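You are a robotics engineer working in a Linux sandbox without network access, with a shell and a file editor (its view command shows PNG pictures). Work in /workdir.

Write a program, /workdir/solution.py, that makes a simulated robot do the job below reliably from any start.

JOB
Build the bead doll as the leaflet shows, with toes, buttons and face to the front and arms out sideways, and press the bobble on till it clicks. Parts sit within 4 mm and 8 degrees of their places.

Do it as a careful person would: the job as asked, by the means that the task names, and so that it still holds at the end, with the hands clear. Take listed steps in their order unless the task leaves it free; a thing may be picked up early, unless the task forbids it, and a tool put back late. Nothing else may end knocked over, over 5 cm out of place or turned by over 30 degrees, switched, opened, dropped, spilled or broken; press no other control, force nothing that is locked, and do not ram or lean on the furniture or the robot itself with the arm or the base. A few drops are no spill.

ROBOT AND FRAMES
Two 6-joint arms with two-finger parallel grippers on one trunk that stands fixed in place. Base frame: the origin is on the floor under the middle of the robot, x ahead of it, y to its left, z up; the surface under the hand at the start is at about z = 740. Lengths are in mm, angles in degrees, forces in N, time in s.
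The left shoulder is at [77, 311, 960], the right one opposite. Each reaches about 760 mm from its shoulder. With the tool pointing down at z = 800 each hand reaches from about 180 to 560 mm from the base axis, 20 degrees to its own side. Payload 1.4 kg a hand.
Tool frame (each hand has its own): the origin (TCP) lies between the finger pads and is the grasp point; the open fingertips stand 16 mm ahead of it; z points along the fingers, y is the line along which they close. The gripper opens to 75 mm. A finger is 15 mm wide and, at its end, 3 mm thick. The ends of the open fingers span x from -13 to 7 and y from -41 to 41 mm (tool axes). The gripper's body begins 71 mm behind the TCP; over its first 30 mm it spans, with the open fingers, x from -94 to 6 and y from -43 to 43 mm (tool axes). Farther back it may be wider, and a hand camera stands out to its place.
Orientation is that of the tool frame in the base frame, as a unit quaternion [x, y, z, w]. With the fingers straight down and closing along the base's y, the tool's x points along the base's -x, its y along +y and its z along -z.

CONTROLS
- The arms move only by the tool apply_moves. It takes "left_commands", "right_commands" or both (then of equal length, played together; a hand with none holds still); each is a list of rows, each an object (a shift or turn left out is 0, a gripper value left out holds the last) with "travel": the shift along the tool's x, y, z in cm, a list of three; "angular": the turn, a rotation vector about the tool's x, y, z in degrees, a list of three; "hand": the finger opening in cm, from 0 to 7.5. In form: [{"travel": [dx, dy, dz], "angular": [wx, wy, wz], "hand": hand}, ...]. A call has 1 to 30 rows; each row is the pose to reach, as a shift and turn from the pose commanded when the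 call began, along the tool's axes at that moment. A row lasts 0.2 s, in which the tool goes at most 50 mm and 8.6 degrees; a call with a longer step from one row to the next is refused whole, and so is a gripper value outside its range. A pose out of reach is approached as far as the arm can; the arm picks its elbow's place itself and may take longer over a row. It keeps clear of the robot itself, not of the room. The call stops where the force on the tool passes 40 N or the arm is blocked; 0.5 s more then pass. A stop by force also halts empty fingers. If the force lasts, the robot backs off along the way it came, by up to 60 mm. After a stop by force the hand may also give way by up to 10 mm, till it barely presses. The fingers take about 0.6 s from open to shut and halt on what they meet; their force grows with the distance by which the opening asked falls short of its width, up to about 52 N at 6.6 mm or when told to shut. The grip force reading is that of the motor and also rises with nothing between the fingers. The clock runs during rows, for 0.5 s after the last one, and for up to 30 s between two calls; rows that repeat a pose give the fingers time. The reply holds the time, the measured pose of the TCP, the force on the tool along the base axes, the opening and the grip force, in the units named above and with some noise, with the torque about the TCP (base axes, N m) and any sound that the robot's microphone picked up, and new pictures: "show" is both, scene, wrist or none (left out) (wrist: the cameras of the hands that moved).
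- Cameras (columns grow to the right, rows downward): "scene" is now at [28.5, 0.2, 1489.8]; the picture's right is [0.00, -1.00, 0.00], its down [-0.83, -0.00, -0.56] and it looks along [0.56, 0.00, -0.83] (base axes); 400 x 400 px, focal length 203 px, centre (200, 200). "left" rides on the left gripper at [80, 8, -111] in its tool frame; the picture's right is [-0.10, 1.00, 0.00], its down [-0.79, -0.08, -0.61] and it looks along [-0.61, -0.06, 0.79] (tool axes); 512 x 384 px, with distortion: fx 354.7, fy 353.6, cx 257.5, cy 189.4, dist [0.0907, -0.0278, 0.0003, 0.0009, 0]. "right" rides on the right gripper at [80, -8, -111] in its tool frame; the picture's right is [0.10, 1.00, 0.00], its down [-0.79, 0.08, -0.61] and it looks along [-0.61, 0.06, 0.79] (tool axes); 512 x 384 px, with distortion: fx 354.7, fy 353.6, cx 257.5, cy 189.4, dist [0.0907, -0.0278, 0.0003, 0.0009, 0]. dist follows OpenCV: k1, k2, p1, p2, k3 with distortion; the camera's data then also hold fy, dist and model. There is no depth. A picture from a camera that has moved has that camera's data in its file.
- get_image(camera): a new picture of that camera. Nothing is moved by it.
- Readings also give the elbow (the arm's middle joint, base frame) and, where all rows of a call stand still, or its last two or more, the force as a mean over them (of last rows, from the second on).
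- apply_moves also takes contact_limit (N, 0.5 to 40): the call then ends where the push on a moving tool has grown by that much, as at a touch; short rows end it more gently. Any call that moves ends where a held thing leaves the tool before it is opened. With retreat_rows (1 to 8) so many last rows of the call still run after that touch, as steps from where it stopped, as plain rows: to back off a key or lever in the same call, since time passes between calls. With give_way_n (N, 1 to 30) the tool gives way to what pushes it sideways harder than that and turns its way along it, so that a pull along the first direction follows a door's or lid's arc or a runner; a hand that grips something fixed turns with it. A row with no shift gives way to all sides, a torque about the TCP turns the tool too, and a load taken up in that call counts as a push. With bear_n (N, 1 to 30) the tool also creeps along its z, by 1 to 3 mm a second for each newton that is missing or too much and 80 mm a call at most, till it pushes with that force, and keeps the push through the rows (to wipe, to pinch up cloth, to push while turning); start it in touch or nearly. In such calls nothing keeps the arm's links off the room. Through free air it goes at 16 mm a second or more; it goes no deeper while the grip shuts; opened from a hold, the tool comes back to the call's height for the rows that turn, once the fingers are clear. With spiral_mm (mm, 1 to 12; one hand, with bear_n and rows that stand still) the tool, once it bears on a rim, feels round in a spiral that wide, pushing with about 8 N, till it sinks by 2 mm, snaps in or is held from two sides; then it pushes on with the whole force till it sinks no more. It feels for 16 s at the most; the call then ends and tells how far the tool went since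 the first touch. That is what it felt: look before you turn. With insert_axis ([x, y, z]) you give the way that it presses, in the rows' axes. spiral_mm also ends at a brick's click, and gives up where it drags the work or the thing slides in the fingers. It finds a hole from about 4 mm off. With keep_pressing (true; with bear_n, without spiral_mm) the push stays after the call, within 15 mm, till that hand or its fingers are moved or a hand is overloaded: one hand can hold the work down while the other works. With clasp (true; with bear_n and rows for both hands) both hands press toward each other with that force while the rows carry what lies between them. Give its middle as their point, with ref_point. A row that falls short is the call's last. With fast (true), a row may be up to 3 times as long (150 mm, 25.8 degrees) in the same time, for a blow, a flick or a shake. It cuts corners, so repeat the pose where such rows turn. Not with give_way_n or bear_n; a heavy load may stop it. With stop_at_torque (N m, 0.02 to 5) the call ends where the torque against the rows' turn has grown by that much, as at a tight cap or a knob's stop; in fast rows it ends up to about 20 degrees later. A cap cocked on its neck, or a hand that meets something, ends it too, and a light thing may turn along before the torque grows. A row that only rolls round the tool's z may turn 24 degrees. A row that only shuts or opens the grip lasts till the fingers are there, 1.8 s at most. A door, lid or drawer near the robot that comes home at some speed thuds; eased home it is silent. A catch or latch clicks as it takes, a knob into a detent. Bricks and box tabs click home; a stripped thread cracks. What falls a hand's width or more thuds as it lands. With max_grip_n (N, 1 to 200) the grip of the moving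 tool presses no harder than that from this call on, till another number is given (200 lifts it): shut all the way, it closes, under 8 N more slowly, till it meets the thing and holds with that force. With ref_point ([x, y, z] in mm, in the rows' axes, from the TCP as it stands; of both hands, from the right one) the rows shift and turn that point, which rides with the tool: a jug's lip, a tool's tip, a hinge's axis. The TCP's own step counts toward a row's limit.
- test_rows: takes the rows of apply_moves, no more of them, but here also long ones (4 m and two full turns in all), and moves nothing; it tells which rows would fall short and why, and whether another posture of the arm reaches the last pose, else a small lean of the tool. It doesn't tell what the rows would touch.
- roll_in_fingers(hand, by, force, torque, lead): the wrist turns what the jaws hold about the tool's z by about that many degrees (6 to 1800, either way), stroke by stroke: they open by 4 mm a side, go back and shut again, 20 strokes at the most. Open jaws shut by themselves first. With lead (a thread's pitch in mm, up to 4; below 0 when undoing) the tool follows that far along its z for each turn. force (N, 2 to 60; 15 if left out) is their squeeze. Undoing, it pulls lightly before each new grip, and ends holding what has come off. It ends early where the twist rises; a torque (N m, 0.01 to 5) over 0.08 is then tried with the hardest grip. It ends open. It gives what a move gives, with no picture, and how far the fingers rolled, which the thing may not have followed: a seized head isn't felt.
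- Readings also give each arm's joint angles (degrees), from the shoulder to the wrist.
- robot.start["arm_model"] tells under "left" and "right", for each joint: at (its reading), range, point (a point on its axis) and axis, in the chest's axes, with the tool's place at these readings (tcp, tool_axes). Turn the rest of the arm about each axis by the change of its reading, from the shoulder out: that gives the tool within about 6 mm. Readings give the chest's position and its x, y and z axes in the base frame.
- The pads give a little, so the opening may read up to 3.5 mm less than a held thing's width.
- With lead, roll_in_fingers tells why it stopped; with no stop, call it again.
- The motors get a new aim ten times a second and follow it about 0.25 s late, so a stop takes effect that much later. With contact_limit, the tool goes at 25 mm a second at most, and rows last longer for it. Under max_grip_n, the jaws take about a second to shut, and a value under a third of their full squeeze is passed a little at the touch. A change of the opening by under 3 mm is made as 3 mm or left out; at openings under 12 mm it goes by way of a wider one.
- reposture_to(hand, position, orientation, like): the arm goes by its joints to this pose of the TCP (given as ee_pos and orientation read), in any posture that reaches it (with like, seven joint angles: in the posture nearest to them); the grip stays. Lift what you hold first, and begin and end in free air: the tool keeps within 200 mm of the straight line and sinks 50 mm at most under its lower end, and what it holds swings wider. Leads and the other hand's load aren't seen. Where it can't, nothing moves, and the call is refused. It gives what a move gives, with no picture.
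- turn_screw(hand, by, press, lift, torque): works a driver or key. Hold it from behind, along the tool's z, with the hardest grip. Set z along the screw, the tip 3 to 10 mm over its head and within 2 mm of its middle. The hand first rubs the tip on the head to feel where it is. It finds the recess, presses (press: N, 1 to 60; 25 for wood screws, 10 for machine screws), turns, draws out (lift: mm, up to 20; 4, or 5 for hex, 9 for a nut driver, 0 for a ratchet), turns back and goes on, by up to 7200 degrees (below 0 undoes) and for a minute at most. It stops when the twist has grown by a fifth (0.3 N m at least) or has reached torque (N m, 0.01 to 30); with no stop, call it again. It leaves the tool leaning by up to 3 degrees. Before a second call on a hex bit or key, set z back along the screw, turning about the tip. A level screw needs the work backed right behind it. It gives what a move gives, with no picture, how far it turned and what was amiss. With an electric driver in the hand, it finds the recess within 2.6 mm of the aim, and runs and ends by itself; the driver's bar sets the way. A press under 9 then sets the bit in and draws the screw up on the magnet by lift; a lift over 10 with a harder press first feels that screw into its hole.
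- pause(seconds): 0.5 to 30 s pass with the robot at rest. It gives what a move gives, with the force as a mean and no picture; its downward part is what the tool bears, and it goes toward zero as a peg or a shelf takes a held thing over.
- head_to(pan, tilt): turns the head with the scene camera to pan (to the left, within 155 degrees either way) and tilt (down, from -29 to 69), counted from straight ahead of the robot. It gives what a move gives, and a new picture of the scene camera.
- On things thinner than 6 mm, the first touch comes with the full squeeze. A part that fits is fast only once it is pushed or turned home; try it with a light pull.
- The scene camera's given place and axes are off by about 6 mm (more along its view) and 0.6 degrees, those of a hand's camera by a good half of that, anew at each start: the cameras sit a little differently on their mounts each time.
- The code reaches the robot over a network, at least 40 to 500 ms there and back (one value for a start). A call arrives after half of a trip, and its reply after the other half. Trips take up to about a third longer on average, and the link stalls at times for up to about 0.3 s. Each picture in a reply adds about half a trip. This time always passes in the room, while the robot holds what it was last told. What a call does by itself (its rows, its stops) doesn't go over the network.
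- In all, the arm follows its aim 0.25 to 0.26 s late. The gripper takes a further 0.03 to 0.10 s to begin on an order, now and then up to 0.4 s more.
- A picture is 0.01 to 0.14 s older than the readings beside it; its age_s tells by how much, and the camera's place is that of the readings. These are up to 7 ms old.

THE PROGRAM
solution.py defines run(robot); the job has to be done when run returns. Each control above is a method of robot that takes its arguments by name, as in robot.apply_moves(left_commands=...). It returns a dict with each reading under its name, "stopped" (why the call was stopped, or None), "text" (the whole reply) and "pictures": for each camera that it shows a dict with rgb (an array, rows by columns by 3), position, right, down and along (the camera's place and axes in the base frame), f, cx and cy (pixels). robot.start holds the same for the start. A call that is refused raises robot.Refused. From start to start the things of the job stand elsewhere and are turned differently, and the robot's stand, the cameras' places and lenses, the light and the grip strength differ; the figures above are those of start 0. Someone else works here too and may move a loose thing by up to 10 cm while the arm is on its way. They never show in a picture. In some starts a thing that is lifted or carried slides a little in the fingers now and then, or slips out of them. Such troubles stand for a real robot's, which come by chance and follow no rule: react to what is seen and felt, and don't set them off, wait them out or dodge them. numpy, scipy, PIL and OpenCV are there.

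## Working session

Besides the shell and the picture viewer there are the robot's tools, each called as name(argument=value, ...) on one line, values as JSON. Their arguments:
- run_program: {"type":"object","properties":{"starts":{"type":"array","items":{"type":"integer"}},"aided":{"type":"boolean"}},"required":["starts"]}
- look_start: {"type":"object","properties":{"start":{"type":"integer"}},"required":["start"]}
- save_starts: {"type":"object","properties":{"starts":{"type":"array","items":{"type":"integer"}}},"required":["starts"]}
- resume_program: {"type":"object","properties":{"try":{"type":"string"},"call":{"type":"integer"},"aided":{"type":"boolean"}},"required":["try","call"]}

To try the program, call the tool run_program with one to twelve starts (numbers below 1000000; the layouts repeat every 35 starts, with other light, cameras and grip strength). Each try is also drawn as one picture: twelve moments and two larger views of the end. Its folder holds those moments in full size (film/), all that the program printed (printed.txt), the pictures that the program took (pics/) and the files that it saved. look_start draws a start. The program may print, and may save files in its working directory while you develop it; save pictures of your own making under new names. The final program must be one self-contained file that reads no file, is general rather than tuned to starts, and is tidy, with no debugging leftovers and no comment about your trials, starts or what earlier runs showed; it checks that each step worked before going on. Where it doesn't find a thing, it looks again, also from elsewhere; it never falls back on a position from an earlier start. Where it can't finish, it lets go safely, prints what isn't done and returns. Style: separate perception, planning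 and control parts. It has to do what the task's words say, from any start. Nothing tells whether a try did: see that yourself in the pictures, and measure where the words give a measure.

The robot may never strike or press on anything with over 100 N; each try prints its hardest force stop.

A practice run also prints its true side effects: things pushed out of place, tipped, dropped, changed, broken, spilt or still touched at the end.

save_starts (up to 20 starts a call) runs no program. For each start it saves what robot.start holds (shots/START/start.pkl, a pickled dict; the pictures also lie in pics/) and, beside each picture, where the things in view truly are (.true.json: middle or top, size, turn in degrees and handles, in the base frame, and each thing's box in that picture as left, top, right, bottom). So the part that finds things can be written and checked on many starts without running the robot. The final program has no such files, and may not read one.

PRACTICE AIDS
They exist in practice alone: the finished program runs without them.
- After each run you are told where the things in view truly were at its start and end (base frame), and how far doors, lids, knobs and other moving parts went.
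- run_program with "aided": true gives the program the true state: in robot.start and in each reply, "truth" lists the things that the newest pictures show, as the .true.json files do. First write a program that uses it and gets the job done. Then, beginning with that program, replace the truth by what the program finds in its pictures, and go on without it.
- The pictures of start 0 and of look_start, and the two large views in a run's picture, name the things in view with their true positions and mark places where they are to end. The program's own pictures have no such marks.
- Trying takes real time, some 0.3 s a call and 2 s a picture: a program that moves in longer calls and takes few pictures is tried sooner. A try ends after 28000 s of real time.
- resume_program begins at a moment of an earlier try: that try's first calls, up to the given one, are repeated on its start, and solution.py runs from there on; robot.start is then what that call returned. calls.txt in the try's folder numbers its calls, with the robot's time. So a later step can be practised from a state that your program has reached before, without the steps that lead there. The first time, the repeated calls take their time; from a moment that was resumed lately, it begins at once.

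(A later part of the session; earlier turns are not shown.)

```bash
cd /workdir; cat src/vision.py src/world.py
```

```text
from shapes import *
import cv2
from functools import cached_property
# ---- begin
# ======================================================================================
# Perception, part 1: fitting shapes to a picture. Poses here are in the camera's frame.
# ======================================================================================
CONTRAST = np.array([[0.3, 0.3, 0.3], [1, -1, 0], [0.5, 0.5, -1]], np.float32).T


def table_colour(rgb):
    """Samples of the bare table top in a picture: the white balance for all paints."""
    samples = cv2.blur(rgb.astype(np.float32), (5, 5))[::6, ::6].reshape(-1, 3) + 1
    red, blue = np.log(samples[:, 0] / samples[:, 1]), np.log(samples[:, 2] / samples[:, 1])
    return samples[(red > 0.08) & (red < 0.42) & (blue < -0.15) & (blue > -0.55) & (samples[:, 1] > 55)]


def log_colour(colour):
    """How magenta, how warm and how bright a colour is. Shade is warm from the table, which is taken out."""
    colour = np.maximum(colour, 0) + np.float32(0.03)
    red, green, blue = np.moveaxis(np.log(colour), -1, 0)
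    bright = np.log(colour.mean(-1))
    return np.stack([(red + blue) / 2 - green, (red - blue) / 2 + 0.14 * bright, bright], -1)


def likeness(colour, paint):
    magenta, warm, bright = ((colour[..., k] - paint[..., k]) / paint[..., k + 3] for k in range(3))
    return np.exp(-0.25 * (magenta ** 2 + warm ** 2 + np.maximum(bright, -0.6 * bright) ** 2))


def sample(image, pixels):
    flat = np.asarray(pixels, np.float32).reshape(-1, pixels.shape[-2], 2)
    values = cv2.remap(image, flat, None, cv2.INTER_LINEAR, borderMode=cv2.BORDER_REPLICATE)
    return values.reshape(pixels.shape[:-1] + image.shape[2:])


class Picture:
    def __init__(self, data, white):
        self.rgb = data["rgb"]
        self.image = cv2.GaussianBlur(self.rgb.astype(np.float32), (0, 0), 0.6) / np.float32(white)
        self.focal = np.array([data["f"], data.get("fy", data["f"])])
        self.centre = np.array([data["cx"], data["cy"]])
        self.distortion = np.array(data.get("dist", np.zeros(5)), float)
        self.size = np.array(self.rgb.shape[1::-1])
        self.paint_maps = {}

    @cached_property
    def colours(self):
        return log_colour(cv2.GaussianBlur(self.image, (0, 0), 0.7))

    def paint_map(self, name):
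        """How surely each pixel shows that paint rather than the table or a rival, from 0 to 255."""
        if name not in self.paint_maps:
            own = likeness(self.colours, np.float32(PAINTS[name]))
            rival = 1.5 * likeness(self.colours, np.float32(PAINTS[RIVALS[name]])) if name in RIVALS else 0
            self.paint_maps[name] = np.uint8(np.minimum(319 * own / (own + self.bare + rival + 0.18), 255))
        return self.paint_maps[name]

    @cached_property
    def bare(self):
        return likeness(self.colours, PAINT_TABLE[-1])

    def project(self, points):
        depth = np.maximum(points[..., 2], 1)
        x, y = points[..., 0] / depth, points[..., 1] / depth
        r = np.minimum(x * x + y * y, 1.6)
        k1, k2, p1, p2, _ = self.distortion
        gain = 1 + k1 * r + k2 * r * r
        return np.stack([x * gain + 2 * p1 * x * y + p2 * (r + 2 * x * x),
                         y * gain + p1 * (r + 2 * y * y) + 2 * p2 * x * y], -1) * self.focal + self.centre

    def rays(self, pixels):
        matrix = np.array([[self.focal[0], 0, self.centre[0]], [0, self.focal[1], self.centre[1]], [0, 0, 1]])
        flat = cv2.undistortPoints(np.asarray(pixels, float).reshape(-1, 1, 2), matrix, self.distortion)[:, 0]
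        return unit(np.c_[flat, np.ones(len(flat))])

    def holds(self, pixels, border=3):
        return ((pixels > border) & (pixels < self.size - 1 - border)).all(-1)

    def flow(self, place, points):
        """Pixel motion of a shape's points for each of the six parts of a step of its pose."""
        seen = apply(place, points)
        lens = np.zeros((len(points), 2, 3))
        lens[:, 0, 0] = lens[:, 1, 1] = 1
        lens[:, :, 2] = -seen[:, :2] / seen[:, 2:]
        lens = lens @ place[:3, :3] * (self.focal[0] / seen[:, 2, None, None])
        return np.concatenate([lens, -np.radians(lens @ skew(points))], -1)


def cast(shapes, rays):
    """For each ray: the distance to the first solid, the number of its shape, and its paint."""
    nearest, owner, paint = np.full(len(rays), np.inf), np.full(len(rays), -1), np.full(len(rays), -1)
    middle = unit(rays.sum(0))
    spread = np.arccos(np.clip((rays @ middle).min(), -1, 1))
    for number, (place, solids) in enumerate(shapes):
        origin, local, towards = -place[:3, 3] @ place[:3, :3], rays @ place[:3, :3], middle @ place[:3, :3]
        for solid in solids:
            offset = solid.centre - origin
            distance = np.sqrt(offset @ offset)
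            if distance > solid.radius and (np.arccos(min(1.0, offset @ towards / distance))
                                            > spread + np.arcsin(solid.radius / distance)):
                continue
            found = solid.hit(origin, local)
            closer = found < nearest
            nearest[closer], owner[closer], paint[closer] = found[closer], number, solid.paint
    return nearest, owner, paint


class Outline:
    """Points on the visible edges of a shape, with the outward normal and the paint of each."""

    def __init__(self, picture, place, solids, others=()):
        rows = [np.zeros((0, 7))]
        for number, solid in enumerate(solids):
            seen = apply(place, solid.corners)
            pixels = picture.project(seen)
            if seen[:, 2].min() < 15 or not picture.holds(pixels, -150).any():
                continue
            a = cv2.convexHull((seen[:, :2] / seen[:, 2:]).astype(np.float32) * 350, returnPoints=False).ravel()
            b = np.roll(a, -1)
            side = pixels[b] - pixels[a]
            length = np.linalg.norm(side, axis=1) + 1e-9
            along = np.r_[0, np.cumsum(length)]
            if along[-1] < 9:
                continue
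            count = int(np.clip(along[-1] / 3, 6, 200))
            at = (np.arange(count) + 0.5) * along[-1] / count
            i = np.searchsorted(along, at) - 1
            share = (at - along[i]) / length[i]
            share = (share * seen[a[i], 2] / (share * seen[a[i], 2] + (1 - share) * seen[b[i], 2]))[:, None]
            rows.append(np.c_[solid.corners[a[i]] * (1 - share) + solid.corners[b[i]] * share,
                              side[i, 1] / length[i], -side[i, 0] / length[i],
                              np.full(count, solid.paint), np.full(count, number)])
        rows = np.vstack(rows)
        seen = apply(place, rows[:, :3])
        pixels = picture.project(seen)
        keep = picture.holds(pixels)
        if keep.any():
            rays = picture.rays(pixels[keep] + np.array([-0.6, 0.5, 2.0])[:, None, None] * rows[keep, 3:5])
            found, owner, paint = (v.reshape(3, -1) for v in cast([(place, solids), *others], rays))
            distance, own = np.linalg.norm(seen[keep], axis=1), rows[keep, 5]
            keep[keep] = ((owner[0] == 0) & (paint[0] == own) & (paint[1] != own) & (np.abs(found[0] - distance) < 12)
                          & (found[1] > distance - 4) & ((owner[2] == 0) | (found[2] > distance - 4)))
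        self.points, self.normals, self.pixels = rows[keep, :3], rows[keep, 3:5], pixels[keep]
        self.paints, self.solids = rows[keep, 5:].astype(int).T

    def __len__(self):
        return len(self.points)

    def best_shift(self, picture, spread):
        """The shift in the picture, with the given covariance, that lays the outline best on its paints."""
        reach = np.minimum(3.5 * np.sqrt(np.diag(spread)), 90)
        pitch = max(1.0, reach.max() / 20)
        shifts = np.stack(np.meshgrid(*[np.arange(-(r // pitch), r // pitch + 1) * pitch for r in reach]), -1)
        shifts = shifts.reshape(-1, 2)
        score, thin = np.zeros(len(shifts)), slice(None, None, len(self) // 150 + 1)
        pixels, normals, paints = self.pixels[thin], self.normals[thin] * (1 + pitch / 2), self.paints[thin]
        for paint in set(paints):
            mine, paint_map = paints == paint, picture.paint_map(PAINT_NAMES[paint])
            for sign in (-1, 1):
                score -= sign / 255 * sample(paint_map, shifts[:, None] + (pixels + sign * normals)[mine]).sum(1)
        far = (shifts @ np.linalg.inv(spread + np.eye(2)) * shifts).sum(1)
        return shifts[np.argmax(score / len(pixels) - 0.006 * far)]

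    def edges(self, picture, reach):
        """The edge in the picture next to each point, sought along its normal, and how far it is trusted."""
        steps = np.arange(-2 * reach - 5, 2 * reach + 6) / 2
        line = self.pixels[:, None] + steps[:, None] * self.normals[:, None]
        tangent = (self.normals[:, ::-1] * [1, -1])[:, None]
        profile = sum(sample(picture.image, line + k * tangent) for k in (-1, 0, 1)) / 3
        steps = steps[5:-5]

        def around(*offsets):
            return sum(profile[:, 5 + k:5 + k + len(steps)] for k in offsets) / len(offsets)

        strength = np.linalg.norm((around(1, 2) - around(-1, -2)) @ CONTRAST, axis=-1)
        inner, outer = (likeness(log_colour(around(3 * s, 4 * s)), PAINT_TABLE[self.paints, None]) for s in (-1, 1))
        peak = np.zeros(strength.shape, bool)
        peak[:, 1:-1] = (strength[:, 1:-1] >= strength[:, :-2]) & (strength[:, 1:-1] > strength[:, 2:])
        score = (peak * np.sqrt(strength) * (inner + 0.03) / (inner + outer + 0.06) * (inner + 0.15)
                 * np.exp(-0.5 * (steps / reach) ** 2))
        i, k = np.arange(len(self)), np.clip(score.argmax(1), 1, len(steps) - 2)
        before, top, after = strength[i, k - 1], strength[i, k], strength[i, k + 1]
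        offset = steps[k] + 0.25 * np.clip((before - after) / np.minimum(before - 2 * top + after, -1e-6), -1, 1)
        trust = (score[i, k] > 0) * top ** 2 / (top ** 2 + 0.06 ** 2) * np.clip(inner[i, k] * 4, 0, 1)
        return self.pixels + offset[:, None] * self.normals, trust


class Fit:
    """A shape fitted to a picture, from an expected pose and the covariance of a step from it."""

    def __init__(self, picture, expected, spread, solids, others=()):
        self.place, self.quality, self.count = expected, 0.0, 0
        outline = Outline(picture, expected, solids, others)
        if len(outline) < 8:
            return
        flow = picture.flow(expected, outline.points.mean(0)[None])[0]
        drift = flow @ spread @ flow.T
        step = np.zeros(6)
        if np.trace(drift) > 2:
            step = spread @ flow.T @ np.linalg.solve(drift + np.eye(2), outline.best_shift(picture, drift))
        for reach in (5, 3, 2):
            self.place = nudged(expected, step)
            outline = Outline(picture, self.place, solids, others)
            if len(outline) < 8:
                return
            targets, trust = outline.edges(picture, reach)
            for _ in range(3):
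                miss = ((targets - picture.project(apply(self.place, outline.points))) * outline.normals).sum(1)
                slope = np.einsum("ni,nij->nj", outline.normals, picture.flow(self.place, outline.points))
                weight = trust / (1 + (miss / (0.3 * reach)) ** 2) / (0.45 * reach) ** 2
                self.weigh(slope, miss, weight)
                step = spread @ np.linalg.solve(self.information @ spread + np.eye(6), self.pull + self.information @ step)
                self.linearised, self.place = self.place, nudged(expected, step)
        self.outline, self.count = outline, len(outline)
        self.agreement = trust * (np.abs(miss) < 1.2)
        self.quality = float(self.agreement.mean())

    def weigh(self, slope, miss, weight):
        """Normal equations of the step, allowing for edges that all lie a little too far in or out."""
        common = weight @ slope
        share = 1 / (weight.sum() + 0.35 ** -2)
        self.information = slope.T @ (slope * weight[:, None]) - share * np.outer(common, common)
        self.pull = (weight * miss) @ slope - share * common * (weight @ miss)
from vision import *
# ---- begin
# ======================================================================================
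# Perception, part 2: one Kalman filter for the errors of both arms and the poses of all parts
# ======================================================================================
def spread_of(across, upward, tilt, yaw):
    return np.diag([across, across, upward, tilt, tilt, yaw]) ** 2.0


def own_step(place):
    """The step of a pose along its own axes, for a shift of the room and a turn of it about the origin."""
    back = place[:3, :3].T
    return np.block([[back, -np.radians(back @ skew(place[:3, 3]))], [np.zeros((3, 3)), back]])


class Body:
    """A part. Its pose is in the room's frame, or in the tool's frame while a hand holds it."""

    def __init__(self, kind, slot):
        self.kind, self.slot = kind, slot
        self.place = self.holder = None
        self.mounted = self.fallen = False
        self.forget()

    def forget(self):
        self.faced = self.kind not in MARKED
        self.votes = np.zeros(len(YAWS))
        self.seen_from, self.misses = [], 0

    @property
    def solids(self):
        return SHAPES[self.kind] if self.faced else plain(self.kind)

    @property
    def front(self):
        """The likeliest turn from the part's frame to its front."""
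        if self.faced:
            return 0.0
        return YAWS[np.where((YAWS % 180 == 0) | (self.kind != "bodice"), self.votes, -np.inf).argmax()]

    @property
    def confirmed(self):
        """Seen from places far enough apart to rule out a look-alike at another height."""
        return not self.misses and len(self.seen_from) > 1 and np.ptp(self.seen_from, axis=0).max() > 40


class Calibration:
    """Where the tool and the camera of one arm truly are, given its joint readings."""

    BASE, OFFSET, SCALE, SAG, MOUNT, LOCAL = (slice(6 * k, 6 * k + 6) for k in range(6))
    SPREAD = np.array([6, 6, 6, 0.5, 0.8, 0.5, 0.6, 0.8, 0.8, 3.2, 2.4, 2.6, *[0.007] * 6,
                       0, 0.06, 0.1, 0.3, 0.5, 0.5, 2, 2, 4.5, 0.3, 0.3, 0.3, 0.07, 0.07, 0.1, 0.15, 0.15, 0.15])
    USUAL = np.array([20.0, 40.0, 70.0, 50.0, 90.0, 0.0])

    def __init__(self, start, side, first):
        self.chain = Chain(start, side)
        data = start["pictures"][side]
        axes = rotation(rotation_vector(np.c_[data["right"], data["down"], data["along"]]))
        self.nominal_mount = inverse(self.chain.tool) @ pose(data["position"], axes)
        self.values = np.zeros(len(self.SPREAD))
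        self.values[4] = -1.0
        self.slot = slice(first, first + len(self.SPREAD))
        self.q, self.opening = self.chain.home, start[side + "_width"]

    @classmethod
    def covariance(cls):
        """An offset of the wrist's pitch turns the hand about the fingertips more than it shifts them."""
        factor = np.diag(cls.SPREAD)
        factor[0, 9] = 4.0 * cls.SPREAD[9]
        return factor @ factor.T

    def bend(self, q):
        v = self.values
        return v[self.OFFSET] + v[self.SCALE] * (q - self.USUAL) + v[self.SAG] * self.chain.load(q) + v[self.LOCAL]

    def base(self):
        pivot = pose(self.chain.base)
        return nudged(pivot, self.values[self.BASE]) @ inverse(pivot)

    def mount(self):
        return nudged(self.nominal_mount, self.values[self.MOUNT])

    def tool(self, q=None):
        q = self.q if q is None else q
        return self.base() @ self.chain.pose(q + self.bend(q))

    def camera(self):
        return self.tool() @ self.mount()

    def posture(self, tools):
        """The joint readings at which the tool truly has these poses, and their room to the joints' limits."""
        q, room = self.chain.solve(inverse(self.base()) @ tools)
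        near = np.minimum(room, self.chain.room(q) + 10) > 0
        q[near] -= self.bend(q[near] - self.bend(q[near]))
        return q, np.minimum(room, self.chain.room(q))

    def twists(self, camera):
        """How the tool, or the camera, moves in the room with each value: shift at the origin, and turn."""
        def about(points, axes):
            return np.hstack([np.radians(np.cross(points, axes)), axes]).T

        def free(frame):
            axes = frame[:3, :3].T
            return np.hstack([np.hstack([axes, np.zeros((3, 3))]).T, about(frame[:3, 3], axes)])

        base = self.base()
        _, points, axes = self.chain.forward(self.q + self.bend(self.q))
        joints = about(apply(base, points), axes @ base[:3, :3].T)
        return np.hstack([free(base @ pose(self.chain.base)), joints, joints * (self.q - self.USUAL),
                          joints * self.chain.load(self.q), free(self.camera()) * camera, joints])


class World:
    FLOOR = np.diag([0.1, 0.1, 0.1, 0.4, 0.4, 0.4]) ** 2

    def __init__(self, start):
        size = len(Calibration.SPREAD)
        self.arms = {side: Calibration(start, side, k * size) for k, side in enumerate(SIDES)}
        self.covariance = np.kron(np.eye(2), Calibration.covariance())
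        self.bodies = []

    def of_kind(self, kind):
        return [body for body in self.bodies if body.kind == kind]

    def held_by(self, side):
        return next((body for body in self.bodies if body.holder == side), None)

    def pose_of(self, body):
        return body.place if body.holder is None else self.arms[body.holder].tool() @ body.place

    def add(self, kind, place, spread):
        size = len(self.covariance)
        self.covariance = np.pad(self.covariance, (0, 6))
        self.bodies.append(Body(kind, slice(size, size + 6)))
        self.put(self.bodies[-1], place, spread)
        return self.bodies[-1]

    def put(self, body, place, spread, holder=None):
        """Forget what was known of a part's pose. The spread is along the room's axes."""
        body.place, body.holder = place, holder
        self.covariance[body.slot] = self.covariance[:, body.slot] = 0
        self.loosen([body], spread)

    def remove(self, body):
        self.bodies.remove(body)
        keep = np.delete(np.arange(len(self.covariance)), body.slot)
        self.covariance = self.covariance[np.ix_(keep, keep)]
        for number, other in enumerate(self.bodies[::-1]):
            other.slot = slice(len(keep) - 6 * number - 6, len(keep) - 6 * number)

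    def loosen(self, bodies, spread, frame=None):
        """Some parts may have moved as one, about the first one's origin or along the axes of a frame."""
        frame = pose(self.pose_of(bodies[0])[:3, 3]) if frame is None else frame
        slope = np.zeros((len(self.covariance), 6))
        for body in bodies:
            slope[body.slot] = own_step(inverse(frame) @ self.pose_of(body))
        self.covariance += slope @ spread @ slope.T

    def transfer(self, body, holder):
        """A hand takes a part, or lets it go, without moving it."""
        side, place = holder or body.holder, self.pose_of(body)
        change = np.eye(len(self.covariance))
        change[body.slot, self.arms[side].slot] = (-1 if holder else 1) * own_step(place) @ self.arms[side].twists(False)
        self.covariance = change @ self.covariance @ change.T
        body.place, body.holder = inverse(self.arms[side].tool()) @ place if holder else place, holder

    def constrain(self, misfit, bodies, tolerances):
        """Take in that a function of these parts' poses is zero, within the tolerances."""
        now, slope = misfit(*[body.place for body in bodies]), np.zeros((len(tolerances), len(self.covariance)))
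        for body in bodies:
            for column, step in enumerate(np.eye(6) * 0.01, body.slot.start):
                places = [nudged(other.place, step) if other is body else other.place for other in bodies]
                slope[:, column] = (misfit(*places) - now) / 0.01
        gain = np.linalg.solve(slope @ self.covariance @ slope.T + np.diag(tolerances) ** 2, slope @ self.covariance).T
        self.correct(-gain @ now)
        self.covariance -= gain @ (slope @ self.covariance)

    def correct(self, change):
        for arm in self.arms.values():
            arm.values += change[arm.slot]
        for body in self.bodies:
            body.place = nudged(body.place, change[body.slot])

    def spin(self, body, angle, doubt):
        """Turn a part's frame about its axis, to where its front has been found."""
        change = np.eye(len(self.covariance))
        change[body.slot, body.slot] = np.kron(np.eye(2), turn(Z, -angle))
        body.place, self.covariance = body.place @ upright((0, 0, 0), angle), change @ self.covariance @ change.T
        last = body.slot.stop - 1
        self.covariance[last] = self.covariance[:, last] = 0
        self.covariance[last, last] = doubt ** 2

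    def move_arm(self, side, q, opening):
        """The arm is at a new posture: the part of its error that no model explains has changed a little."""
        arm = self.arms[side]
        kept = np.exp(-(np.linalg.norm(q - arm.q) / 35) ** 1.3)
        local = np.arange(len(self.covariance))[arm.slot][arm.LOCAL]
        arm.values[arm.LOCAL] *= kept
        self.covariance[local] *= kept
        self.covariance[:, local] *= kept
        self.covariance[local, local] += (1 - kept ** 2) * arm.SPREAD[arm.LOCAL] ** 2
        arm.q, arm.opening = q, opening

    def slope(self, side, place, holder=None, slot=None):
        """How a pose seen by a camera changes with the state, as a step along its own axes."""
        to_own = own_step(place)
        slope = np.zeros((6, len(self.covariance)))
        slope[:, self.arms[side].slot] -= to_own @ self.arms[side].twists(True)
        if holder is not None:
            slope[:, self.arms[holder].slot] += to_own @ self.arms[holder].twists(False)
        if slot is not None:
            slope[:, slot] += np.eye(6)
        return slope

    def expect(self, side, body):
        """A part's pose in a camera's frame, and its slope. A body of None stands for that hand's fingers."""
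        if body is None:
            place, slope = self.arms[side].tool(), self.slope(side, self.arms[side].tool(), side)
        else:
            place, slope = self.pose_of(body), self.slope(side, self.pose_of(body), body.holder, body.slot)
        return inverse(self.arms[side].camera()) @ place, slope

    def spread_seen(self, side, body):
        place, slope = self.expect(side, body)
        return place, slope @ self.covariance @ slope.T + self.FLOOR

    def surprise(self, side, body, fit):
        """Squared Mahalanobis distance between a fit and what was expected."""
        place, spread = self.spread_seen(side, body)
        step = step_between(place, fit.place)
        return step @ np.linalg.solve(np.eye(6) + fit.information @ spread, fit.information @ step)

    def absorb(self, side, body, fit):
        """Update the state with a fit, relinearising once."""
        soften = np.linalg.inv(np.eye(6) + fit.information @ self.FLOOR)
        information, pull = soften @ fit.information, soften @ fit.pull
        done = np.zeros(len(self.covariance))
        for _ in range(2):
            place, slope = self.expect(side, body)
            gain = self.covariance @ slope.T @ np.linalg.inv(information @ slope @ self.covariance @ slope.T + np.eye(6))
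            change = gain @ (pull + information @ (step_between(place, fit.linearised) + slope @ done)) - done
            done += change
            self.correct(change)
        self.covariance -= gain @ (information @ slope @ self.covariance)
        self.covariance = (self.covariance + self.covariance.T) / 2
```

```bash
cd /workdir; cat src/scene.py; cat w/fake.py w/st.py w/plan2.py w/lg.sh w/zs.py
```

```text
from world import *
# ---- begin
# ======================================================================================
# Perception, part 3: finding the parts, following them, and telling which way they face
# ======================================================================================
def silhouette(picture, place, solids, corner, size):
    mask = np.zeros(size[::-1], np.uint8)
    for solid in solids:
        seen = apply(place, solid.corners)
        seen = seen[seen[:, 2] > 8]
        if len(seen) > 2:
            pixels = np.clip(picture.project(seen) - corner, -2000, 2000)
            cv2.fillConvexPoly(mask, cv2.convexHull(np.int32(pixels * 8)), 1, shift=3)
    return mask


def window(image, corner, size):
    return cv2.warpAffine(image.astype(np.float32), np.c_[np.eye(2), -corner], (size, size))


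def in_own_axes(place, spread):
    axes = np.kron(np.eye(2), place[:3, :3])
    return axes.T @ spread @ axes


def resting_spread(kind, fallen, across):
    """How far a part may be from one of its attitudes. An arm hangs loosely on its post."""
    if fallen:
        return spread_of(across, 6, 14, 12)
    return spread_of(across, *((0.8, 2.5) if kind == "arm" else (0.15, 0.15)), 10 * (kind in SHAPED))


class Sighting:
    """One picture of a hand's camera, set against what is known of the room."""

    def __init__(self, world, side, picture, stance):
        self.world, self.side, self.picture, self.stance = world, side, picture, stance
        self.fits, self.kind_maps = {}, {}

    def enter(self):
        """Put the arms of the filter where they were when the picture was taken."""
        for side, (q, opening) in self.stance.items():
            self.world.move_arm(side, q, opening)
        self.aim()

    def aim(self):
        self.camera = self.world.arms[self.side].camera()
        self.view = inverse(self.camera)
        self.hands = [(self.view @ arm.tool(), finger_shape(round(arm.opening, 1)) + palm_shape(round(arm.opening)))
                      for arm in self.world.arms.values()]

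    def others(self, body=None):
        return self.hands + [(self.view @ self.world.pose_of(other), other.solids) for other in self.world.bodies
                             if other is not body and not other.misses]

    @cached_property
    def open_view(self):
        """The pixels that no hand hides."""
        hidden = sum(silhouette(self.picture, place, solids, 0, self.picture.size) for place, solids in self.hands)
        return cv2.dilate(hidden, np.ones((5, 5), np.uint8)) == 0

    def kind_map(self, kind):
        """How surely each pixel shows the bulk of that kind, from 0 to 255."""
        if kind not in self.kind_maps:
            maps = [self.picture.paint_map(name) for name in KINDS[kind].paints if name != "black"]
            gap = 7 if kind in ("stocking", "plinth", "rest") else 3
            self.kind_maps[kind] = cv2.morphologyEx(np.max(maps, 0), cv2.MORPH_CLOSE, np.ones((gap, gap)))
        return self.kind_maps[kind]

    def shows(self, kind, place):
        middle = apply(place, middle_of(kind)[None])[0]
        return middle[2] > 30 and self.picture.holds(self.picture.project(middle), -60 * 350 / middle[2])

    def filled(self, kind, place, others):
        """The share of a part that is in plain view, and the shares of that which show its paints and bare table."""
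        mask = silhouette(self.picture, place, bulk(kind), -100, self.picture.size + 200)
        pixels = np.argwhere(mask[100:-100, 100:-100])[:, ::-1]
        if len(pixels) < 30:
            return 0.0, 0.0, 0.0
        share, pixels = len(pixels) / mask.sum(), pixels[::len(pixels) // 150 + 1]
        free = cast([(place, bulk(kind)), *others], self.picture.rays(pixels))[1] <= 0
        if free.sum() < 8:
            return 0.0, 0.0, 0.0
        columns, rows = pixels[free].T
        bare = self.picture.bare[rows, columns] > 0.3
        return share * free.mean(), self.kind_map(kind)[rows, columns].mean() / 255, bare.mean()

    def fit(self, kind, solids, place, spread, others, sure=False):
        """The fit of a part, if the picture bears it out. If it is sure to be there, a peg of it is enough."""
        fit = Fit(self.picture, place, spread, solids, others)
        if fit.count >= 10 and fit.quality > 0.35:
            if (sure and fit.count >= 20 and fit.quality > 0.5) or self.filled(kind, fit.place, others)[1] > 0.38:
                return fit

    def follow_fingers(self):
        opening = self.world.arms[self.side].opening
        place, spread = self.world.spread_seen(self.side, None)
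        fit = Fit(self.picture, place, spread, finger_shape(round(opening, 1)), [(place, palm_shape(round(opening)))])
        if fit.quality > 0.5 and self.world.surprise(self.side, None, fit) < 25:
            self.world.absorb(self.side, None, fit)
            self.aim()

    def follow(self, body, hint=None):
        """Correct the filter by a part's place in the picture, or note that the part is not where it should be."""
        place, spread = self.world.spread_seen(self.side, body)
        if hint is not None:
            place, spread = self.view @ hint, in_own_axes(hint, spread_of(2, 2, 2, 4))
        if not self.shows(body.kind, place) and not body.mounted:
            return
        others = self.others(body)
        fit = self.fit(body.kind, body.solids, place, spread, others, body.mounted or bool(body.holder))
        if fit and self.world.surprise(self.side, body, fit) < 30:
            self.world.absorb(self.side, body, fit)
            self.aim()
            self.fits[body], body.misses = fit, 0
            body.seen_from.append(self.camera[:3, 3])
        else:
            share, painted, bare = self.filled(body.kind, place, others)
            body.misses += share > 0.6 and (bare > 0.3 or painted < 0.25 or (place[2, 3] < 260 and share > 0.9))

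    def take_in(self):
        self.enter()
        self.fits = {}
        self.follow_fingers()
        for body in sorted(self.world.bodies, key=lambda body: (body.misses, list(KINDS).index(body.kind))):
            self.follow(body)

    def vote(self, body):
        """Gather votes on where a part's front is."""
        places = self.fits[body].place @ upright((0, 0, 0), YAWS)
        body.votes += self.outline_votes(body, places) if body.kind == "wig" else self.mark_votes(body, places)

    def mark_votes(self, body, places):
        """For each pose: how well the marks that would be in view stand out from what surrounds them."""
        marks = [solid for solid in SHAPES[body.kind] if solid.mark]
        centres = np.array([solid.centre for solid in marks] or [(x, 0, z) for x in (-15, 15) for z in (19, 25, 31, 37)])
        paints = [solid.paint for solid in marks] or PAINT_NAMES.index("beech")
        seen, normals = apply(places, centres), unit(centres * [1, 1, 0]) @ np.swapaxes(places[:, :3, :3], 1, 2)
        pixels, distance = self.picture.project(seen), np.linalg.norm(seen, axis=-1)
        facing = np.clip(-(normals * unit(seen)).sum(-1) * 2.5 - 0.4, 0, 1) if marks else 1
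        clear = cast(self.others(body), unit(seen).reshape(-1, 3))[0].reshape(distance.shape) > distance
        clear &= self.picture.holds(pixels, 8)
        size = 2.0 * self.picture.focal[0] / distance.mean()
        inner, outer = (cv2.GaussianBlur(self.picture.colours, (0, 0), size * k) for k in (0.35, 1.6))
        towards = PAINT_TABLE[paints, :3] - PAINT_TABLE[bulk(body.kind)[0].paint, :3]
        stress = np.array([3.0, 2.0, 0.6])
        contrast = (sample(inner - outer, pixels) * stress ** 2 * towards).sum(-1) / ((stress * towards) ** 2).sum(-1)
        return (facing * clear * np.clip(contrast * 12 - 0.6, -0.6, 1)).sum(1) * min(1.0, size / 2.5)

    def outline_votes(self, body, places):
        """For each pose: how well the silhouette covers the part's paint."""
        middle = apply(places[0], middle_of(body.kind)[None])[0]
        half = int(40 * self.picture.focal[0] / middle[2])
        corner = np.int32(self.picture.project(middle)) - half
        gain = window(self.open_view * (self.kind_map(body.kind) / 255 - 0.5), corner, 2 * half)
        masks = [silhouette(self.picture, place, bulk(body.kind), corner, (2 * half,) * 2) for place in places]
        return (np.array(masks) * gain).sum((1, 2)) * 4 / half

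    def unexplained(self):
        mask = np.zeros(self.picture.size[::-1], np.uint8)
        for body in self.fits:
            if body in self.world.bodies:
                mask |= silhouette(self.picture, self.fits[body].place, bulk(body.kind), 0, self.picture.size)
        return self.open_view & (cv2.dilate(mask, np.ones((3, 3), np.uint8)) == 0)

    def patches(self, kind, free):
        """Patches of a kind's main paint that are about its size: their middles and their depths."""
        main = KINDS[kind].paints[0]
        mask = free & ((self.kind_map(kind) if kind == "stocking" else self.picture.paint_map(main)) > 127)
        mask = cv2.morphologyEx(np.uint8(mask), cv2.MORPH_OPEN, np.ones((3, 3)))
        _, _, stats, centres = cv2.connectedComponentsWithStats(mask)
        sizes = np.sort(np.ptp(np.vstack([solid.corners for solid in bulk(kind) if PAINT_NAMES[solid.paint] == main]), axis=0))
        for area, centre in zip(stats[1:, cv2.CC_STAT_AREA], centres[1:]):
            ray = self.picture.rays(centre)[0]
            distance = (TABLE + 20 - self.camera[2, 3]) / min(self.camera[2, :3] @ ray, -1e-3)
            x, y, _ = apply(self.camera, distance * ray[None])[0]
            area *= (distance / self.picture.focal[0]) ** 2 * ray[2] ** 3
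            if distance < 640 and 120 < x < 800 and -420 < y < 560:
                if 0.2 * sizes[0] * sizes[1] < area < 2.6 * sizes[1] * sizes[2]:
                    yield centre, distance * ray[2]

    def laid(self, attitude, point, pixel):
        """The pose on the table in which that point of a part is seen at that pixel."""
        ray = self.camera[:3, :3] @ self.picture.rays(pixel)[0]
        anchor = apply(attitude, point[None])[0] - self.camera[:3, 3]
        return shifted(attitude, ray * anchor[2] / min(ray[2], -0.05) - anchor)

    def guesses(self, kind, tumbled):
        """Poses in which a part would cover a patch of its paint, as (overlap, fallen, pose)."""
        unexplained = self.unexplained()
        reach = max(np.linalg.norm(solid.corners - middle_of(kind), axis=1).max() for solid in bulk(kind))
        point = bulk(kind)[0].centre if kind == "arm" else middle_of(kind)
        for centre, depth in self.patches(kind, unexplained):
            half = int((1.8 if kind == "arm" else 1.3) * reach * self.picture.focal[0] / depth) + 4
            slack, corner = half // (8 if kind == "arm" else 2), np.int32(centre) - half
            free = window(unexplained, corner - slack, 2 * (half + slack))
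            paint = window(self.kind_map(kind), corner - slack, 2 * (half + slack)) * free / 255
            for number, attitude in enumerate(attitudes(kind)[:None if tumbled else 1]):
                yaws = np.arange(0, 360 if number else KINDS[kind].period, 15.0) if number or kind in SHAPED else [0.0]
                best = (0,)
                for turned in upright(TABLE * Z, yaws) @ attitude:
                    place = self.view @ self.laid(turned, point, centre)
                    mask = np.float32(silhouette(self.picture, place, bulk(kind), corner, (2 * half,) * 2))
                    _, score, _, at = cv2.minMaxLoc(cv2.matchTemplate(paint - 0.4 * free, mask, cv2.TM_CCORR))
                    if score > best[0]:
                        best = (score, turned, mask, *at)
                if best[0]:
                    _, turned, mask, column, row = best
                    mask = np.pad(mask, ((row, 2 * slack - row), (column, 2 * slack - column)))
                    around = cv2.dilate(mask, np.ones((half // 3 | 1,) * 2)) - mask
                    overlap = (mask * paint).sum() / ((mask * free).sum() + (around * paint).sum())
                    if overlap > 0.36 and (mask * free).sum() > 0.55 * mask.sum():
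                        yield overlap, number > 0, self.laid(turned, point, centre + [column - slack, row - slack])


class Find:
    """A guess at a part, tried against several pictures, the first being the one it came from."""

    SHAKE = np.diag([1.3, 1.3, 1.3, 0.4, 0.4, 0.4]) ** 2

    def __init__(self, kind, fallen, place, sightings):
        self.kind, self.fallen, self.place, self.score, self.views = kind, fallen, place, 0.0, 0
        spread, solids = in_own_axes(place, resting_spread(kind, fallen, 4)), plain(kind)
        for sighting in sightings:
            expected = sighting.view @ self.place
            if not sighting.shows(kind, expected):
                continue
            others = sighting.others()
            fit = sighting.fit(kind, solids, expected, spread + self.SHAKE, others)
            if fit:
                information = np.linalg.solve(np.eye(6) + fit.information @ self.SHAKE, fit.information)
                gain = spread @ np.linalg.solve(np.eye(6) + information @ spread, information)
                self.place, spread = nudged(self.place, gain @ step_between(expected, fit.place)), spread - gain @ spread
                self.score += fit.count * (fit.quality - 0.35) * (0.85 if fallen else 1)
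                self.views += 1
            elif sighting.filled(kind, expected, others)[0] > 0.6:
                self.score -= 10
            if self.score <= 0:
                return

    @property
    def middle(self):
        return apply(self.place, middle_of(self.kind)[None])[0]


class Scene:
    """Everything that the hands' cameras have seen."""

    LANDMARKS = ("skirt", "hat", "wig", "bodice", "plinth", "flounce", "sash", "ruff")

    def __init__(self, start):
        self.world = World(start)
        self.table_samples = {side: [] for side in SIDES}

    def learn_light(self, side, data):
        self.table_samples[side].append(table_colour(data["rgb"]))

    def sighting(self, side, data, stance):
        white = np.median(np.vstack(self.table_samples[side]), axis=0)
        return Sighting(self.world, side, Picture(data, white), stance)

    def search(self, wanted, sightings, tumbled=()):
        """The best finds, so many of each kind at most, no two at one place."""
        guesses = [(overlap, kind, fallen, place, sighting) for sighting in sightings for kind in wanted
                   for overlap, fallen, place in sighting.guesses(kind, kind in tumbled)]
        finds = []
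        for _, kind, fallen, place, source in sorted(guesses, key=lambda guess: -guess[0]):
            middle = apply(place, middle_of(kind)[None])[0]
            tried = [find for find in finds if find.kind == kind and np.linalg.norm(find.middle - middle) < 12]
            if sum(find.score > 0 for find in tried) < (8 if fallen else 3 if kind in SHAPED else 2):
                others = sorted(sightings, key=lambda s: (s is not source) * np.linalg.norm(s.camera[:3, 3] - middle))
                finds.append(Find(kind, fallen, place, others))
        chosen = []
        for find in sorted(finds, key=lambda find: (find.views < 2, -find.score)):
            if (find.score > 6 and sum(other.kind == find.kind for other in chosen) < wanted[find.kind]
                    and all(not self.clash(find, other) for other in chosen)):
                chosen.append(find)
        return chosen

    @staticmethod
    def clash(a, b):
        """Whether two finds claim the same room. An arm may lie on other things."""
        if (a.kind == "arm") != (b.kind == "arm") and "bodice" not in (a.kind, b.kind):
            return False
        return np.linalg.norm(a.middle - b.middle) < (60 if {a.kind, b.kind} & {"plinth", "rest"} else 24)

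    def calibrate(self, sightings):
        """Learn the arms' errors from the parts that are easiest to tell, picture by picture."""
        for sighting in sightings:
            sighting.take_in()
            wanted = {kind: 1 for kind in self.LANDMARKS if not any(body.kind == kind for body in sighting.fits)}
            for find in self.search(wanted, [sighting]):
                for body in self.world.of_kind(find.kind):
                    sighting.follow(body, find.place)
                if find.score > 10 and not any(body.kind == find.kind for body in sighting.fits):
                    body = self.world.add(find.kind, find.place, resting_spread(find.kind, False, 30))
                    sighting.follow(body, find.place)
        for body in self.world.bodies[::-1]:
            self.world.remove(body)
        self.world.covariance *= 4

    def wanted(self):
        counts = {kind: KINDS[kind].count - sum(body.mounted or not body.misses or body.holder is not None
                                                for body in self.world.of_kind(kind)) for kind in KINDS}
        return {kind: count for kind, count in counts.items() if count > 0}

    def take_stock(self, sightings, tumbled=()):
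        """Find the parts that are missing or have been moved, from pictures between which nothing has moved."""
        for sighting in sightings:
            sighting.enter()
        found = []
        for find in self.search(self.wanted(), sightings, ("arm", *tumbled)):
            if find.views < 2 and find.score < 10:
                continue
            spread = resting_spread(find.kind, find.fallen, 3)
            lost = [body for body in self.world.of_kind(find.kind) if body.misses and not body.mounted and not body.holder]
            if lost:
                body = min(lost, key=lambda body: np.linalg.norm(body.place[:3, 3] - find.place[:3, 3]))
                self.world.put(body, find.place, spread)
                body.forget()
            else:
                body = self.world.add(find.kind, find.place, spread)
            body.fallen = find.fallen
            found.append(body)
        if found:
            self.take_in(sightings)
        return found

    def take_in(self, sightings):
        voters = [body for body in self.world.bodies if body.kind in MARKED and not (body.faced and body.mounted)]
        for sighting in sightings:
            sighting.take_in()
            for body in voters:
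                if body in sighting.fits:
                    sighting.vote(body)
        for body in voters:
            self.count_votes(body)

    def count_votes(self, body):
        """Turn a part's frame to its front once the votes agree on it."""
        votes = np.where(YAWS % 180 == 0, body.votes, -np.inf) if body.kind == "bodice" else body.votes
        best, period = votes.argmax(), KINDS[body.kind].period
        rivals = np.abs((YAWS - YAWS[best] + period / 2) % period - period / 2) > 22
        if votes[best] > votes[rivals].max() + 2 and (votes[best] > 1.5 or body.kind in ("bodice", "wig")):
            if not body.faced or rivals[0]:
                self.world.spin(body, YAWS[best], 2.0 if body.kind == "bodice" else 4.0)
                body.votes, body.faced = np.roll(body.votes, -best), True
"""Dry run of the job logic: perfect arms, no pictures."""
import sys; sys.path.insert(0,'/workdir/w')
from plan import setup,hp
from job import *
import hands as H, control, time, traceback, pickle
class Rob:
    class Refused(Exception): pass
def send(s,postures,opening=None,**o):
    s.calls=getattr(s,'calls',0)+1
    if opening is not None:
        s.opening=opening
        if opening==0: s.opening=Fake.width-1
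    return ''
def follow(s,way,stride=40.,opening=None,**o):
    s.q=s.aim=np.array(way[-1]); return send(s,way,opening)
def resync(s): s.aim=s.q.copy()
control.Arm.resynchronise=resync; control.Arm.send=send; control.Arm.follow=follow
class S:
    def __init__(s,W): s.fits={b:None for b in W.bodies}
def look(s,side,*a,**k): s.sync(); s.looks=getattr(s,'looks',0)+1; return S(s.world)
H.Hands.look=look
oldv=H.Hands.view
def view(s,*a,**k):
    r=oldv(s,*a,**k)
    if r is None: Fake.log.append('noview')
    return r
H.Hands.view=view
class Fake(Builder):
    def note(s,word,body=None,*more):
        if word=='plan' and more[0]:
            m=more[0]; Fake.width=m.width
            if body.holder: Fake.log.append(f"{m.side[0].upper()}{hp(s.world.pose_of(body)@m.grip)}>{hp(m.place@m.grip)}"+(f"d{m.drop:.0f}" if m.drop else '')+('' if m.stop.peg and m.stop.peg[0].mounted else '*'))
        elif word=='trouble': Fake.log.append(str(more[0]))
        elif VERB: print(word,body and body.kind,more)
VERB=False
def make(n):
    W,park=setup(n); R=Rob(); R.start=pickle.load(open(f'/workdir/shots/{n}/start.pkl','rb')); B=Fake(R)
    B.world=B.hands.world=B.scene.world=W
    for o in SIDES: B.arms[o].q=B.arms[o].aim=B.hands.parking[o].copy()
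    B.hands.sync(); B.doll=Doll(W); return B
if __name__=='__main__':
  for n in map(int,sys.argv[1:]):
    B=make(n); t0=time.time(); out=[]
    for step in STEPS:
        Fake.log=[]
        try: B.mount(step)
        except Trouble as e:
            Fake.log.append('FAIL '+str(e)+' @'+traceback.extract_tb(e.__traceback__)[2].name+str(traceback.extract_tb(e.__traceback__)[2].lineno) if len(traceback.extract_tb(e.__traceback__))>2 else 'FAIL '+str(e))
            for b in B.world.of_kind(step.kind):
                if not b.mounted: B.world.put(b,B.doll.goals(step,b)[0].place,spread_of(1,1,1,1)); b.mounted=True; b.fallen=False
            for o in SIDES: B.arms[o].q=B.arms[o].aim=B.hands.parking[o].copy(); B.arms[o].opening=75
        if len(sys.argv)<3 or len(Fake.log)>KINDS[step.kind].count+(step.kind=='arm')*2 or any(l[0] not in 'LR' for l in Fake.log): out.append(step.kind+':'+','.join(Fake.log))
    print(n,f't{time.time()-t0:.0f} looks {B.hands.looks}',' '.join(out),flush=True)
import sys; sys.path.insert(0,'/workdir/w')
from dev import *
def state(f): return U(open('/workdir/runs/'+f,'rb')).load()
import sys; sys.path.insert(0,'/workdir/w')
from plan import *
kind=sys.argv[1]
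for n in map(int,sys.argv[2:]):
    W,park=setup(n); D=Doll(W); print('layout',n,'plinth',D.plinth.place[:2,3].round(),round(yaw_of(D.plinth.place)))
    for step in STEPS:
        for b in W.of_kind(step.kind):
            if step.kind==kind:
                J=Journey(W,b,D.departure(b),D.goals(step,b),park)
                for st in J.stops:
                    n0=np.isfinite(J.costs[st]).sum((1,2))
                    for s in (0,1):
                        for c in range(len(J.tools)):
                            if not J.checked[st][s,c].all(): J.check(st,s,c)
                    print('  ',st.place[:3,3].round(),'yaw',round(yaw_of(st.place)),'tilt',round(tilt_of(st.place)),'reach',n0,'free',np.isfinite(J.costs[st]).sum((1,2)))
                    for s in (0,1):
                        I=np.argwhere(np.isfinite(J.costs[st][s])); 
                        if len(I): 
                            d={}
                            for c,a in I: d.setdefault(int(c),[]).append(int(AZIMUTHS[a]))
                            print('      ',SIDES[s],{c:(v[0],v[-1],len(v)) for c,v in list(d.items())[:12]})
            else: b.place=D.goals(step,b)[0].place; b.mounted=True
        if step.kind==kind: break
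#!/bin/bash
# usage: lg.sh run pattern
grep -v ' look \|^ ' /workdir/runs/$1/log.txt | grep -E "${2:-.}" | sed 's/ | w[0-9][^|]*//; s/ | plinth[^|]*//; s/  */ /g; s/\[ /[/g; s/\. / /g; s/\.\]/]/g; s/ ]/]/g' | cut -c1-${3:-170}
import sys,glob,cv2,numpy as np
run,a,b=sys.argv[1],int(sys.argv[2]),int(sys.argv[3]); n=int(sys.argv[4]) if len(sys.argv)>4 else 4
ims=[cv2.imread(f) for f in sorted(glob.glob(f'/workdir/runs/{run}/z/*.png')) if a<=int(f[-8:-4])<=b]
while len(ims)%n: ims.append(ims[0]*0)
cv2.imwrite('/workdir/w/a.png',np.vstack([np.hstack(ims[i:i+n]) for i in range(0,len(ims),n)]))
```

View /workdir/start0/pics/000_scene.png

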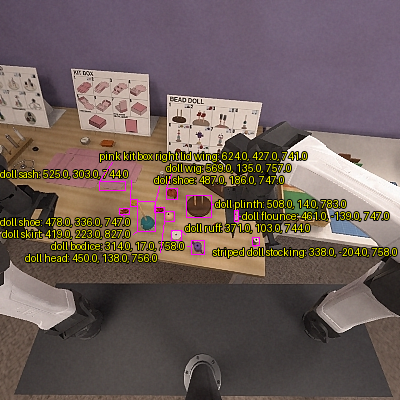

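```bash
cd /workdir; ls runs/019_start2 runs/019_start12; w/lg.sh 019_start2 | tail -45; tail -5 runs/019_start2/calls.txt; cat w/plan.py
```

```text
runs/019_start12:
calls.txt
film
film.png
log.txt
moves.txt
pics
printed.txt
solution.py
state_151_stocking.pkl
state_317_skirt.pkl
state_34_shoe.pkl
twitch.txt
z

runs/019_start2:
calls.txt
film
film.png
log.txt
moves.txt
pics
printed.txt
solution.py
state_125_stocking.pkl
state_282_skirt.pkl
state_332_flounce.pkl
state_34_shoe.pkl
state_383_sash.pkl
state_434_bodice.pkl
state_489_arm.pkl
twitch.txt
z
[397] before closing sash est [410.8 394.2 739.8] y-0.0 t0.0 | true [411 394 740] y23 t0
[399] closed sash est [410.9 394.3 740] y0.4 t0.2 | true [411 394 740] y23 t0
[403] lifted sash est [411.5 395.4 775.8] y0.0 t1.5 | true [412 395 776] y22 t1
[403] plan sash est [411.5 395.4 775.8] y0.0 t1.5 | true [412 395 776] y22 t1| left h70p40>h-52p39 cost 2.0 drop 24.0 to [392.6 131.6 862.7]
[405] hover sash est [390.9 133.5 1005] y-120.3 t0.6 | true [390 135 1004] y-98 t2
[410] watched sash est [391.4 131.7 988.8] y-121.4 t0.3 | true [391 132 988] y-99 t1
[415] aligned sash est [393.1 131.3 984.9] y-121.4 t0.7 | true [393 132 986] y-99 t1
[418] entered sash est [392.3 131.3 972.6] y-121.4 t0.1 | true [393 132 986] y-99 t1
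[428] lowered sash est [392.5 131.7 888.7] y-121.5 t0.2 | true [393 132 888] y-99 t1
[434] released sash est [392.9 131.7 862.6] y-120.8 t0.4 | true [393 132 862] y-99 t0
[434] ===== bodice cpu 75 wall 632 pics 98 mem 264
[434] plan bodice est [323.6 -120.9 739.9] y-153.0 t0.1 | true [323 -121 740] y-153 t0 | left h-113p50>h-11p50 cost 1.4 drop 0.0 to [392.8 131.7 871.6]
[449] before closing bodice est [323.6 -120.8 739.9] y-153.1 t0.1 | true [323 -121 740] y-153 t0
[451] closed bodice est [323.6 -120.7 740] y-151.5 t0.3 | true [323 -121 740] y-152 t0
[455] lifted bodice est [323.6 -119.7 773.6] y-151.1 t0.6 | true [323 -120 773] y-151 t0
[455] plan bodice est [323.6 -119.7 773.6] y-151.1 t0.6 | true [323 -120 773] y-151 t0| left h-113p50>h-13p50 cost 0.6 drop 0.0 to [392.8 131.7 871.5]
[457] hover bodice est [389.4 131.6 1004.4] y-52.0 t0.7 | true [390 131 1003] y-52 t1
[462] watched bodice est [391.3 130.8 989.5] y-51.3 t0.3 | true [392 132 989] y-51 t0
[465] aligned bodice est [391.9 131.8 985.6] y-51.1 t0.7 | true [393 132 985] y-51 t1
[469] entered bodice est [392.4 131.9 974.3] y-51.3 t0.6 | true [393 132 985] y-51 t1
[482] lowered bodice est [392.6 132.6 873.5] y-51.3 t0.2 | true [394 132 873] y-51 t0
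[489] released bodice est [392.6 132.1 871.4] y-51.0 t0.2 | true [394 132 871] y-51 t0
[489] ===== arm cpu 79 wall 726 pics 110 mem 265
[489] plan arm est [534.4 174.5 791.6] y159.3 t0.8 | true [536 174.1 791.4] y160 t1 | left h-21p41>h-51p40 cost 1.7 drop 0.0 to [375.6 153.1 891.2]
[502] before closing arm est [534.4 174.6 791.7] y159.7 t0.9 | true [536 174.1 791.4] y160 t1
[504] closed arm est [534.3 174.5 791.8] y159.0 t1.0 | true [535.9 175 791.4] y159 t1
[509] lifted arm est [533.4 175.5 826.9] y158.9 t1.2 | true [534.9 175 827.4] y159 t1
[509] plan arm est [533.4 175.5 826.9] y158.9 t1.2 | true [534.9 175 827.4] y159 t1| left h-20p41>h-50p42 cost 0.9 drop 0.0 to [375.7 153.1 891.2]
[511] hover arm est [374.3 153.9 928.3] y128.9 t0.6 | true [376.3 152.4 927.4] y129 t2
[517] watched arm est [376.5 151.8 911.4] y128.7 t0.3 | true [377.3 151.4 911.4] y129 t1
[520] aligned arm est [376.5 153.4 906.9] y129.2 t0.4 | true [377.3 152.4 906.4] y129 t0
[522] entered arm est [376 153.4 896.8] y129.1 t0.3 | true [377.3 152.4 906.4] y129 t0
[527] lowered arm est [375.4 153.6 892.1] y128.8 t1.1 | true [376.3 152.4 892.4] y129 t1
[534] released arm est [375.7 153.4 890.5] y128.2 t0.5 | true [377.3 152.4 891.4] y129 t4
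[534] plan arm est [583 156.8 791.7] y-20.4 t0.7 | true [583 156.9 791.4] y-20 t2 | left h20p30>h-60p30 cost 11.5 drop 0.0 to [534.4 174.7 791.4]
[547] before closing arm est [583 156.8 791.7] y-20.7 t0.9 | true [583 156.9 791.4] y-20 t2
[549] closed arm est [582.9 157.2 791.7] y-16.6 t0.8 | true [582.7 156.9 791.4] y-13 t1
[553] lifted arm est [582.8 156 826.6] y-16.1 t0.2 | true [582.7 154.9 826.4] y-13 t1
[553] plan arm est [582.8 156 826.6] y-16.1 t0.2 | true [582.7 154.9 826.4] y-13 t1| left h19p30>h-65p31 cost 10.6 drop 0.0 to [534.4 174.6 791.5]
[555] hover arm est [530 176.6 826.1] y-99.6 t1.1 | true [530 175.4 825.4] y-97 t3
[561] watched arm est [534.8 172.3 811.3] y-100.0 t1.2 | true [534 173.4 811.4] y-97 t2
[573] aligned arm est [535.1 174.7 807.6] y-100.4 t1.2 | true [534 175.4 808.4] y-97 t2
[577] Traceback (most recent call last):
control.Trouble: the left hand is held up
[577] END cpu 91 wall 878 pics 131
573 1060.5 s apply_moves
574 1062.0 s apply_moves
575 1063.5 s apply_moves
576 1064.9 s apply_moves
577 1066.4 s apply_moves
import sys; sys.path.insert(0,'/workdir/w')
from tr import *
from doll import *
import glob
def setup(n):
    runs=[r for r in glob.glob('/workdir/runs/01[23]_start*') if int(r.split('start')[1])%35==n]
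    L=load(runs[0].split('/')[-1])[2] if runs else things(n)
    W=World(pickle.load(open(f'/workdir/shots/{n}/start.pkl','rb')))
    for t in L:
        k,T=true_pose(t)
        if k=='arm' and T is None:
            T=upright((*t['centre'][:2],TABLE+max(0,t['centre'][2]-748)),t['yaw']+70)@attitudes('arm')[1]
        if T is not None: b=W.add(k,T,spread_of(1,1,1,1)); b.faced=True; b.fallen=tilt_of(T)>20
    if not W.of_kind('rest'):
        a=[b for b in W.of_kind('arm') if not b.fallen][0]; W.add('rest',upright([*(a.place@pose((-26,0,0)))[:2,3],TABLE],yaw_of(a.place)),spread_of(1,1,1,1))
    park={o:W.arms[o].posture(pose([230,470*(1 if o=='left' else -1),1030],tool_axes(20*(1 if o=='left' else -1),10))[None])[0][0] for o in SIDES}
    for o in SIDES: W.move_arm(o,park[o],75)
    return W,park
def hp(T): return f"h{bearing(-T[:3,0]*np.cos(0)+0*T[:3,2]) if False else wrap(bearing(T[:3,1])-90):.0f}p{np.degrees(np.arctan2(-T[2,0],-T[2,2])):.0f}"
if __name__=='__main__':
  for n in map(int,sys.argv[1:]):
    W,park=setup(n); D=Doll(W); out=[]; t0=time.time(); legs=0
    for step in STEPS:
        for b in W.of_kind(step.kind):
            o=[]
            for i in range(5):
                m=D.plan(b,D.goals(step,b),park)
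                if m is None: o.append('NONE'); b.place=D.goals(step,b)[0].place; break
                o.append(f"{m.side[0].upper()}{hp(b.place@m.grip)}>{hp(m.place@m.grip)}"+(f"d{m.drop:.0f}" if m.drop else '')+(f"({m.cost:.0f})" if i==0 else '')); legs+=1
                b.place=m.place; b.fallen=tilt_of(b.place)>25
                if m.stop.peg and m.stop.peg[0].kind!='rest': break
            b.mounted=True
            if len(sys.argv)<4 or len(o)>2 or 'NONE' in o or m.cost>7: out.append(step.kind+':'+','.join(o))
    print(n,f't{time.time()-t0:.0f} legs {legs}',' '.join(out),flush=True)
```

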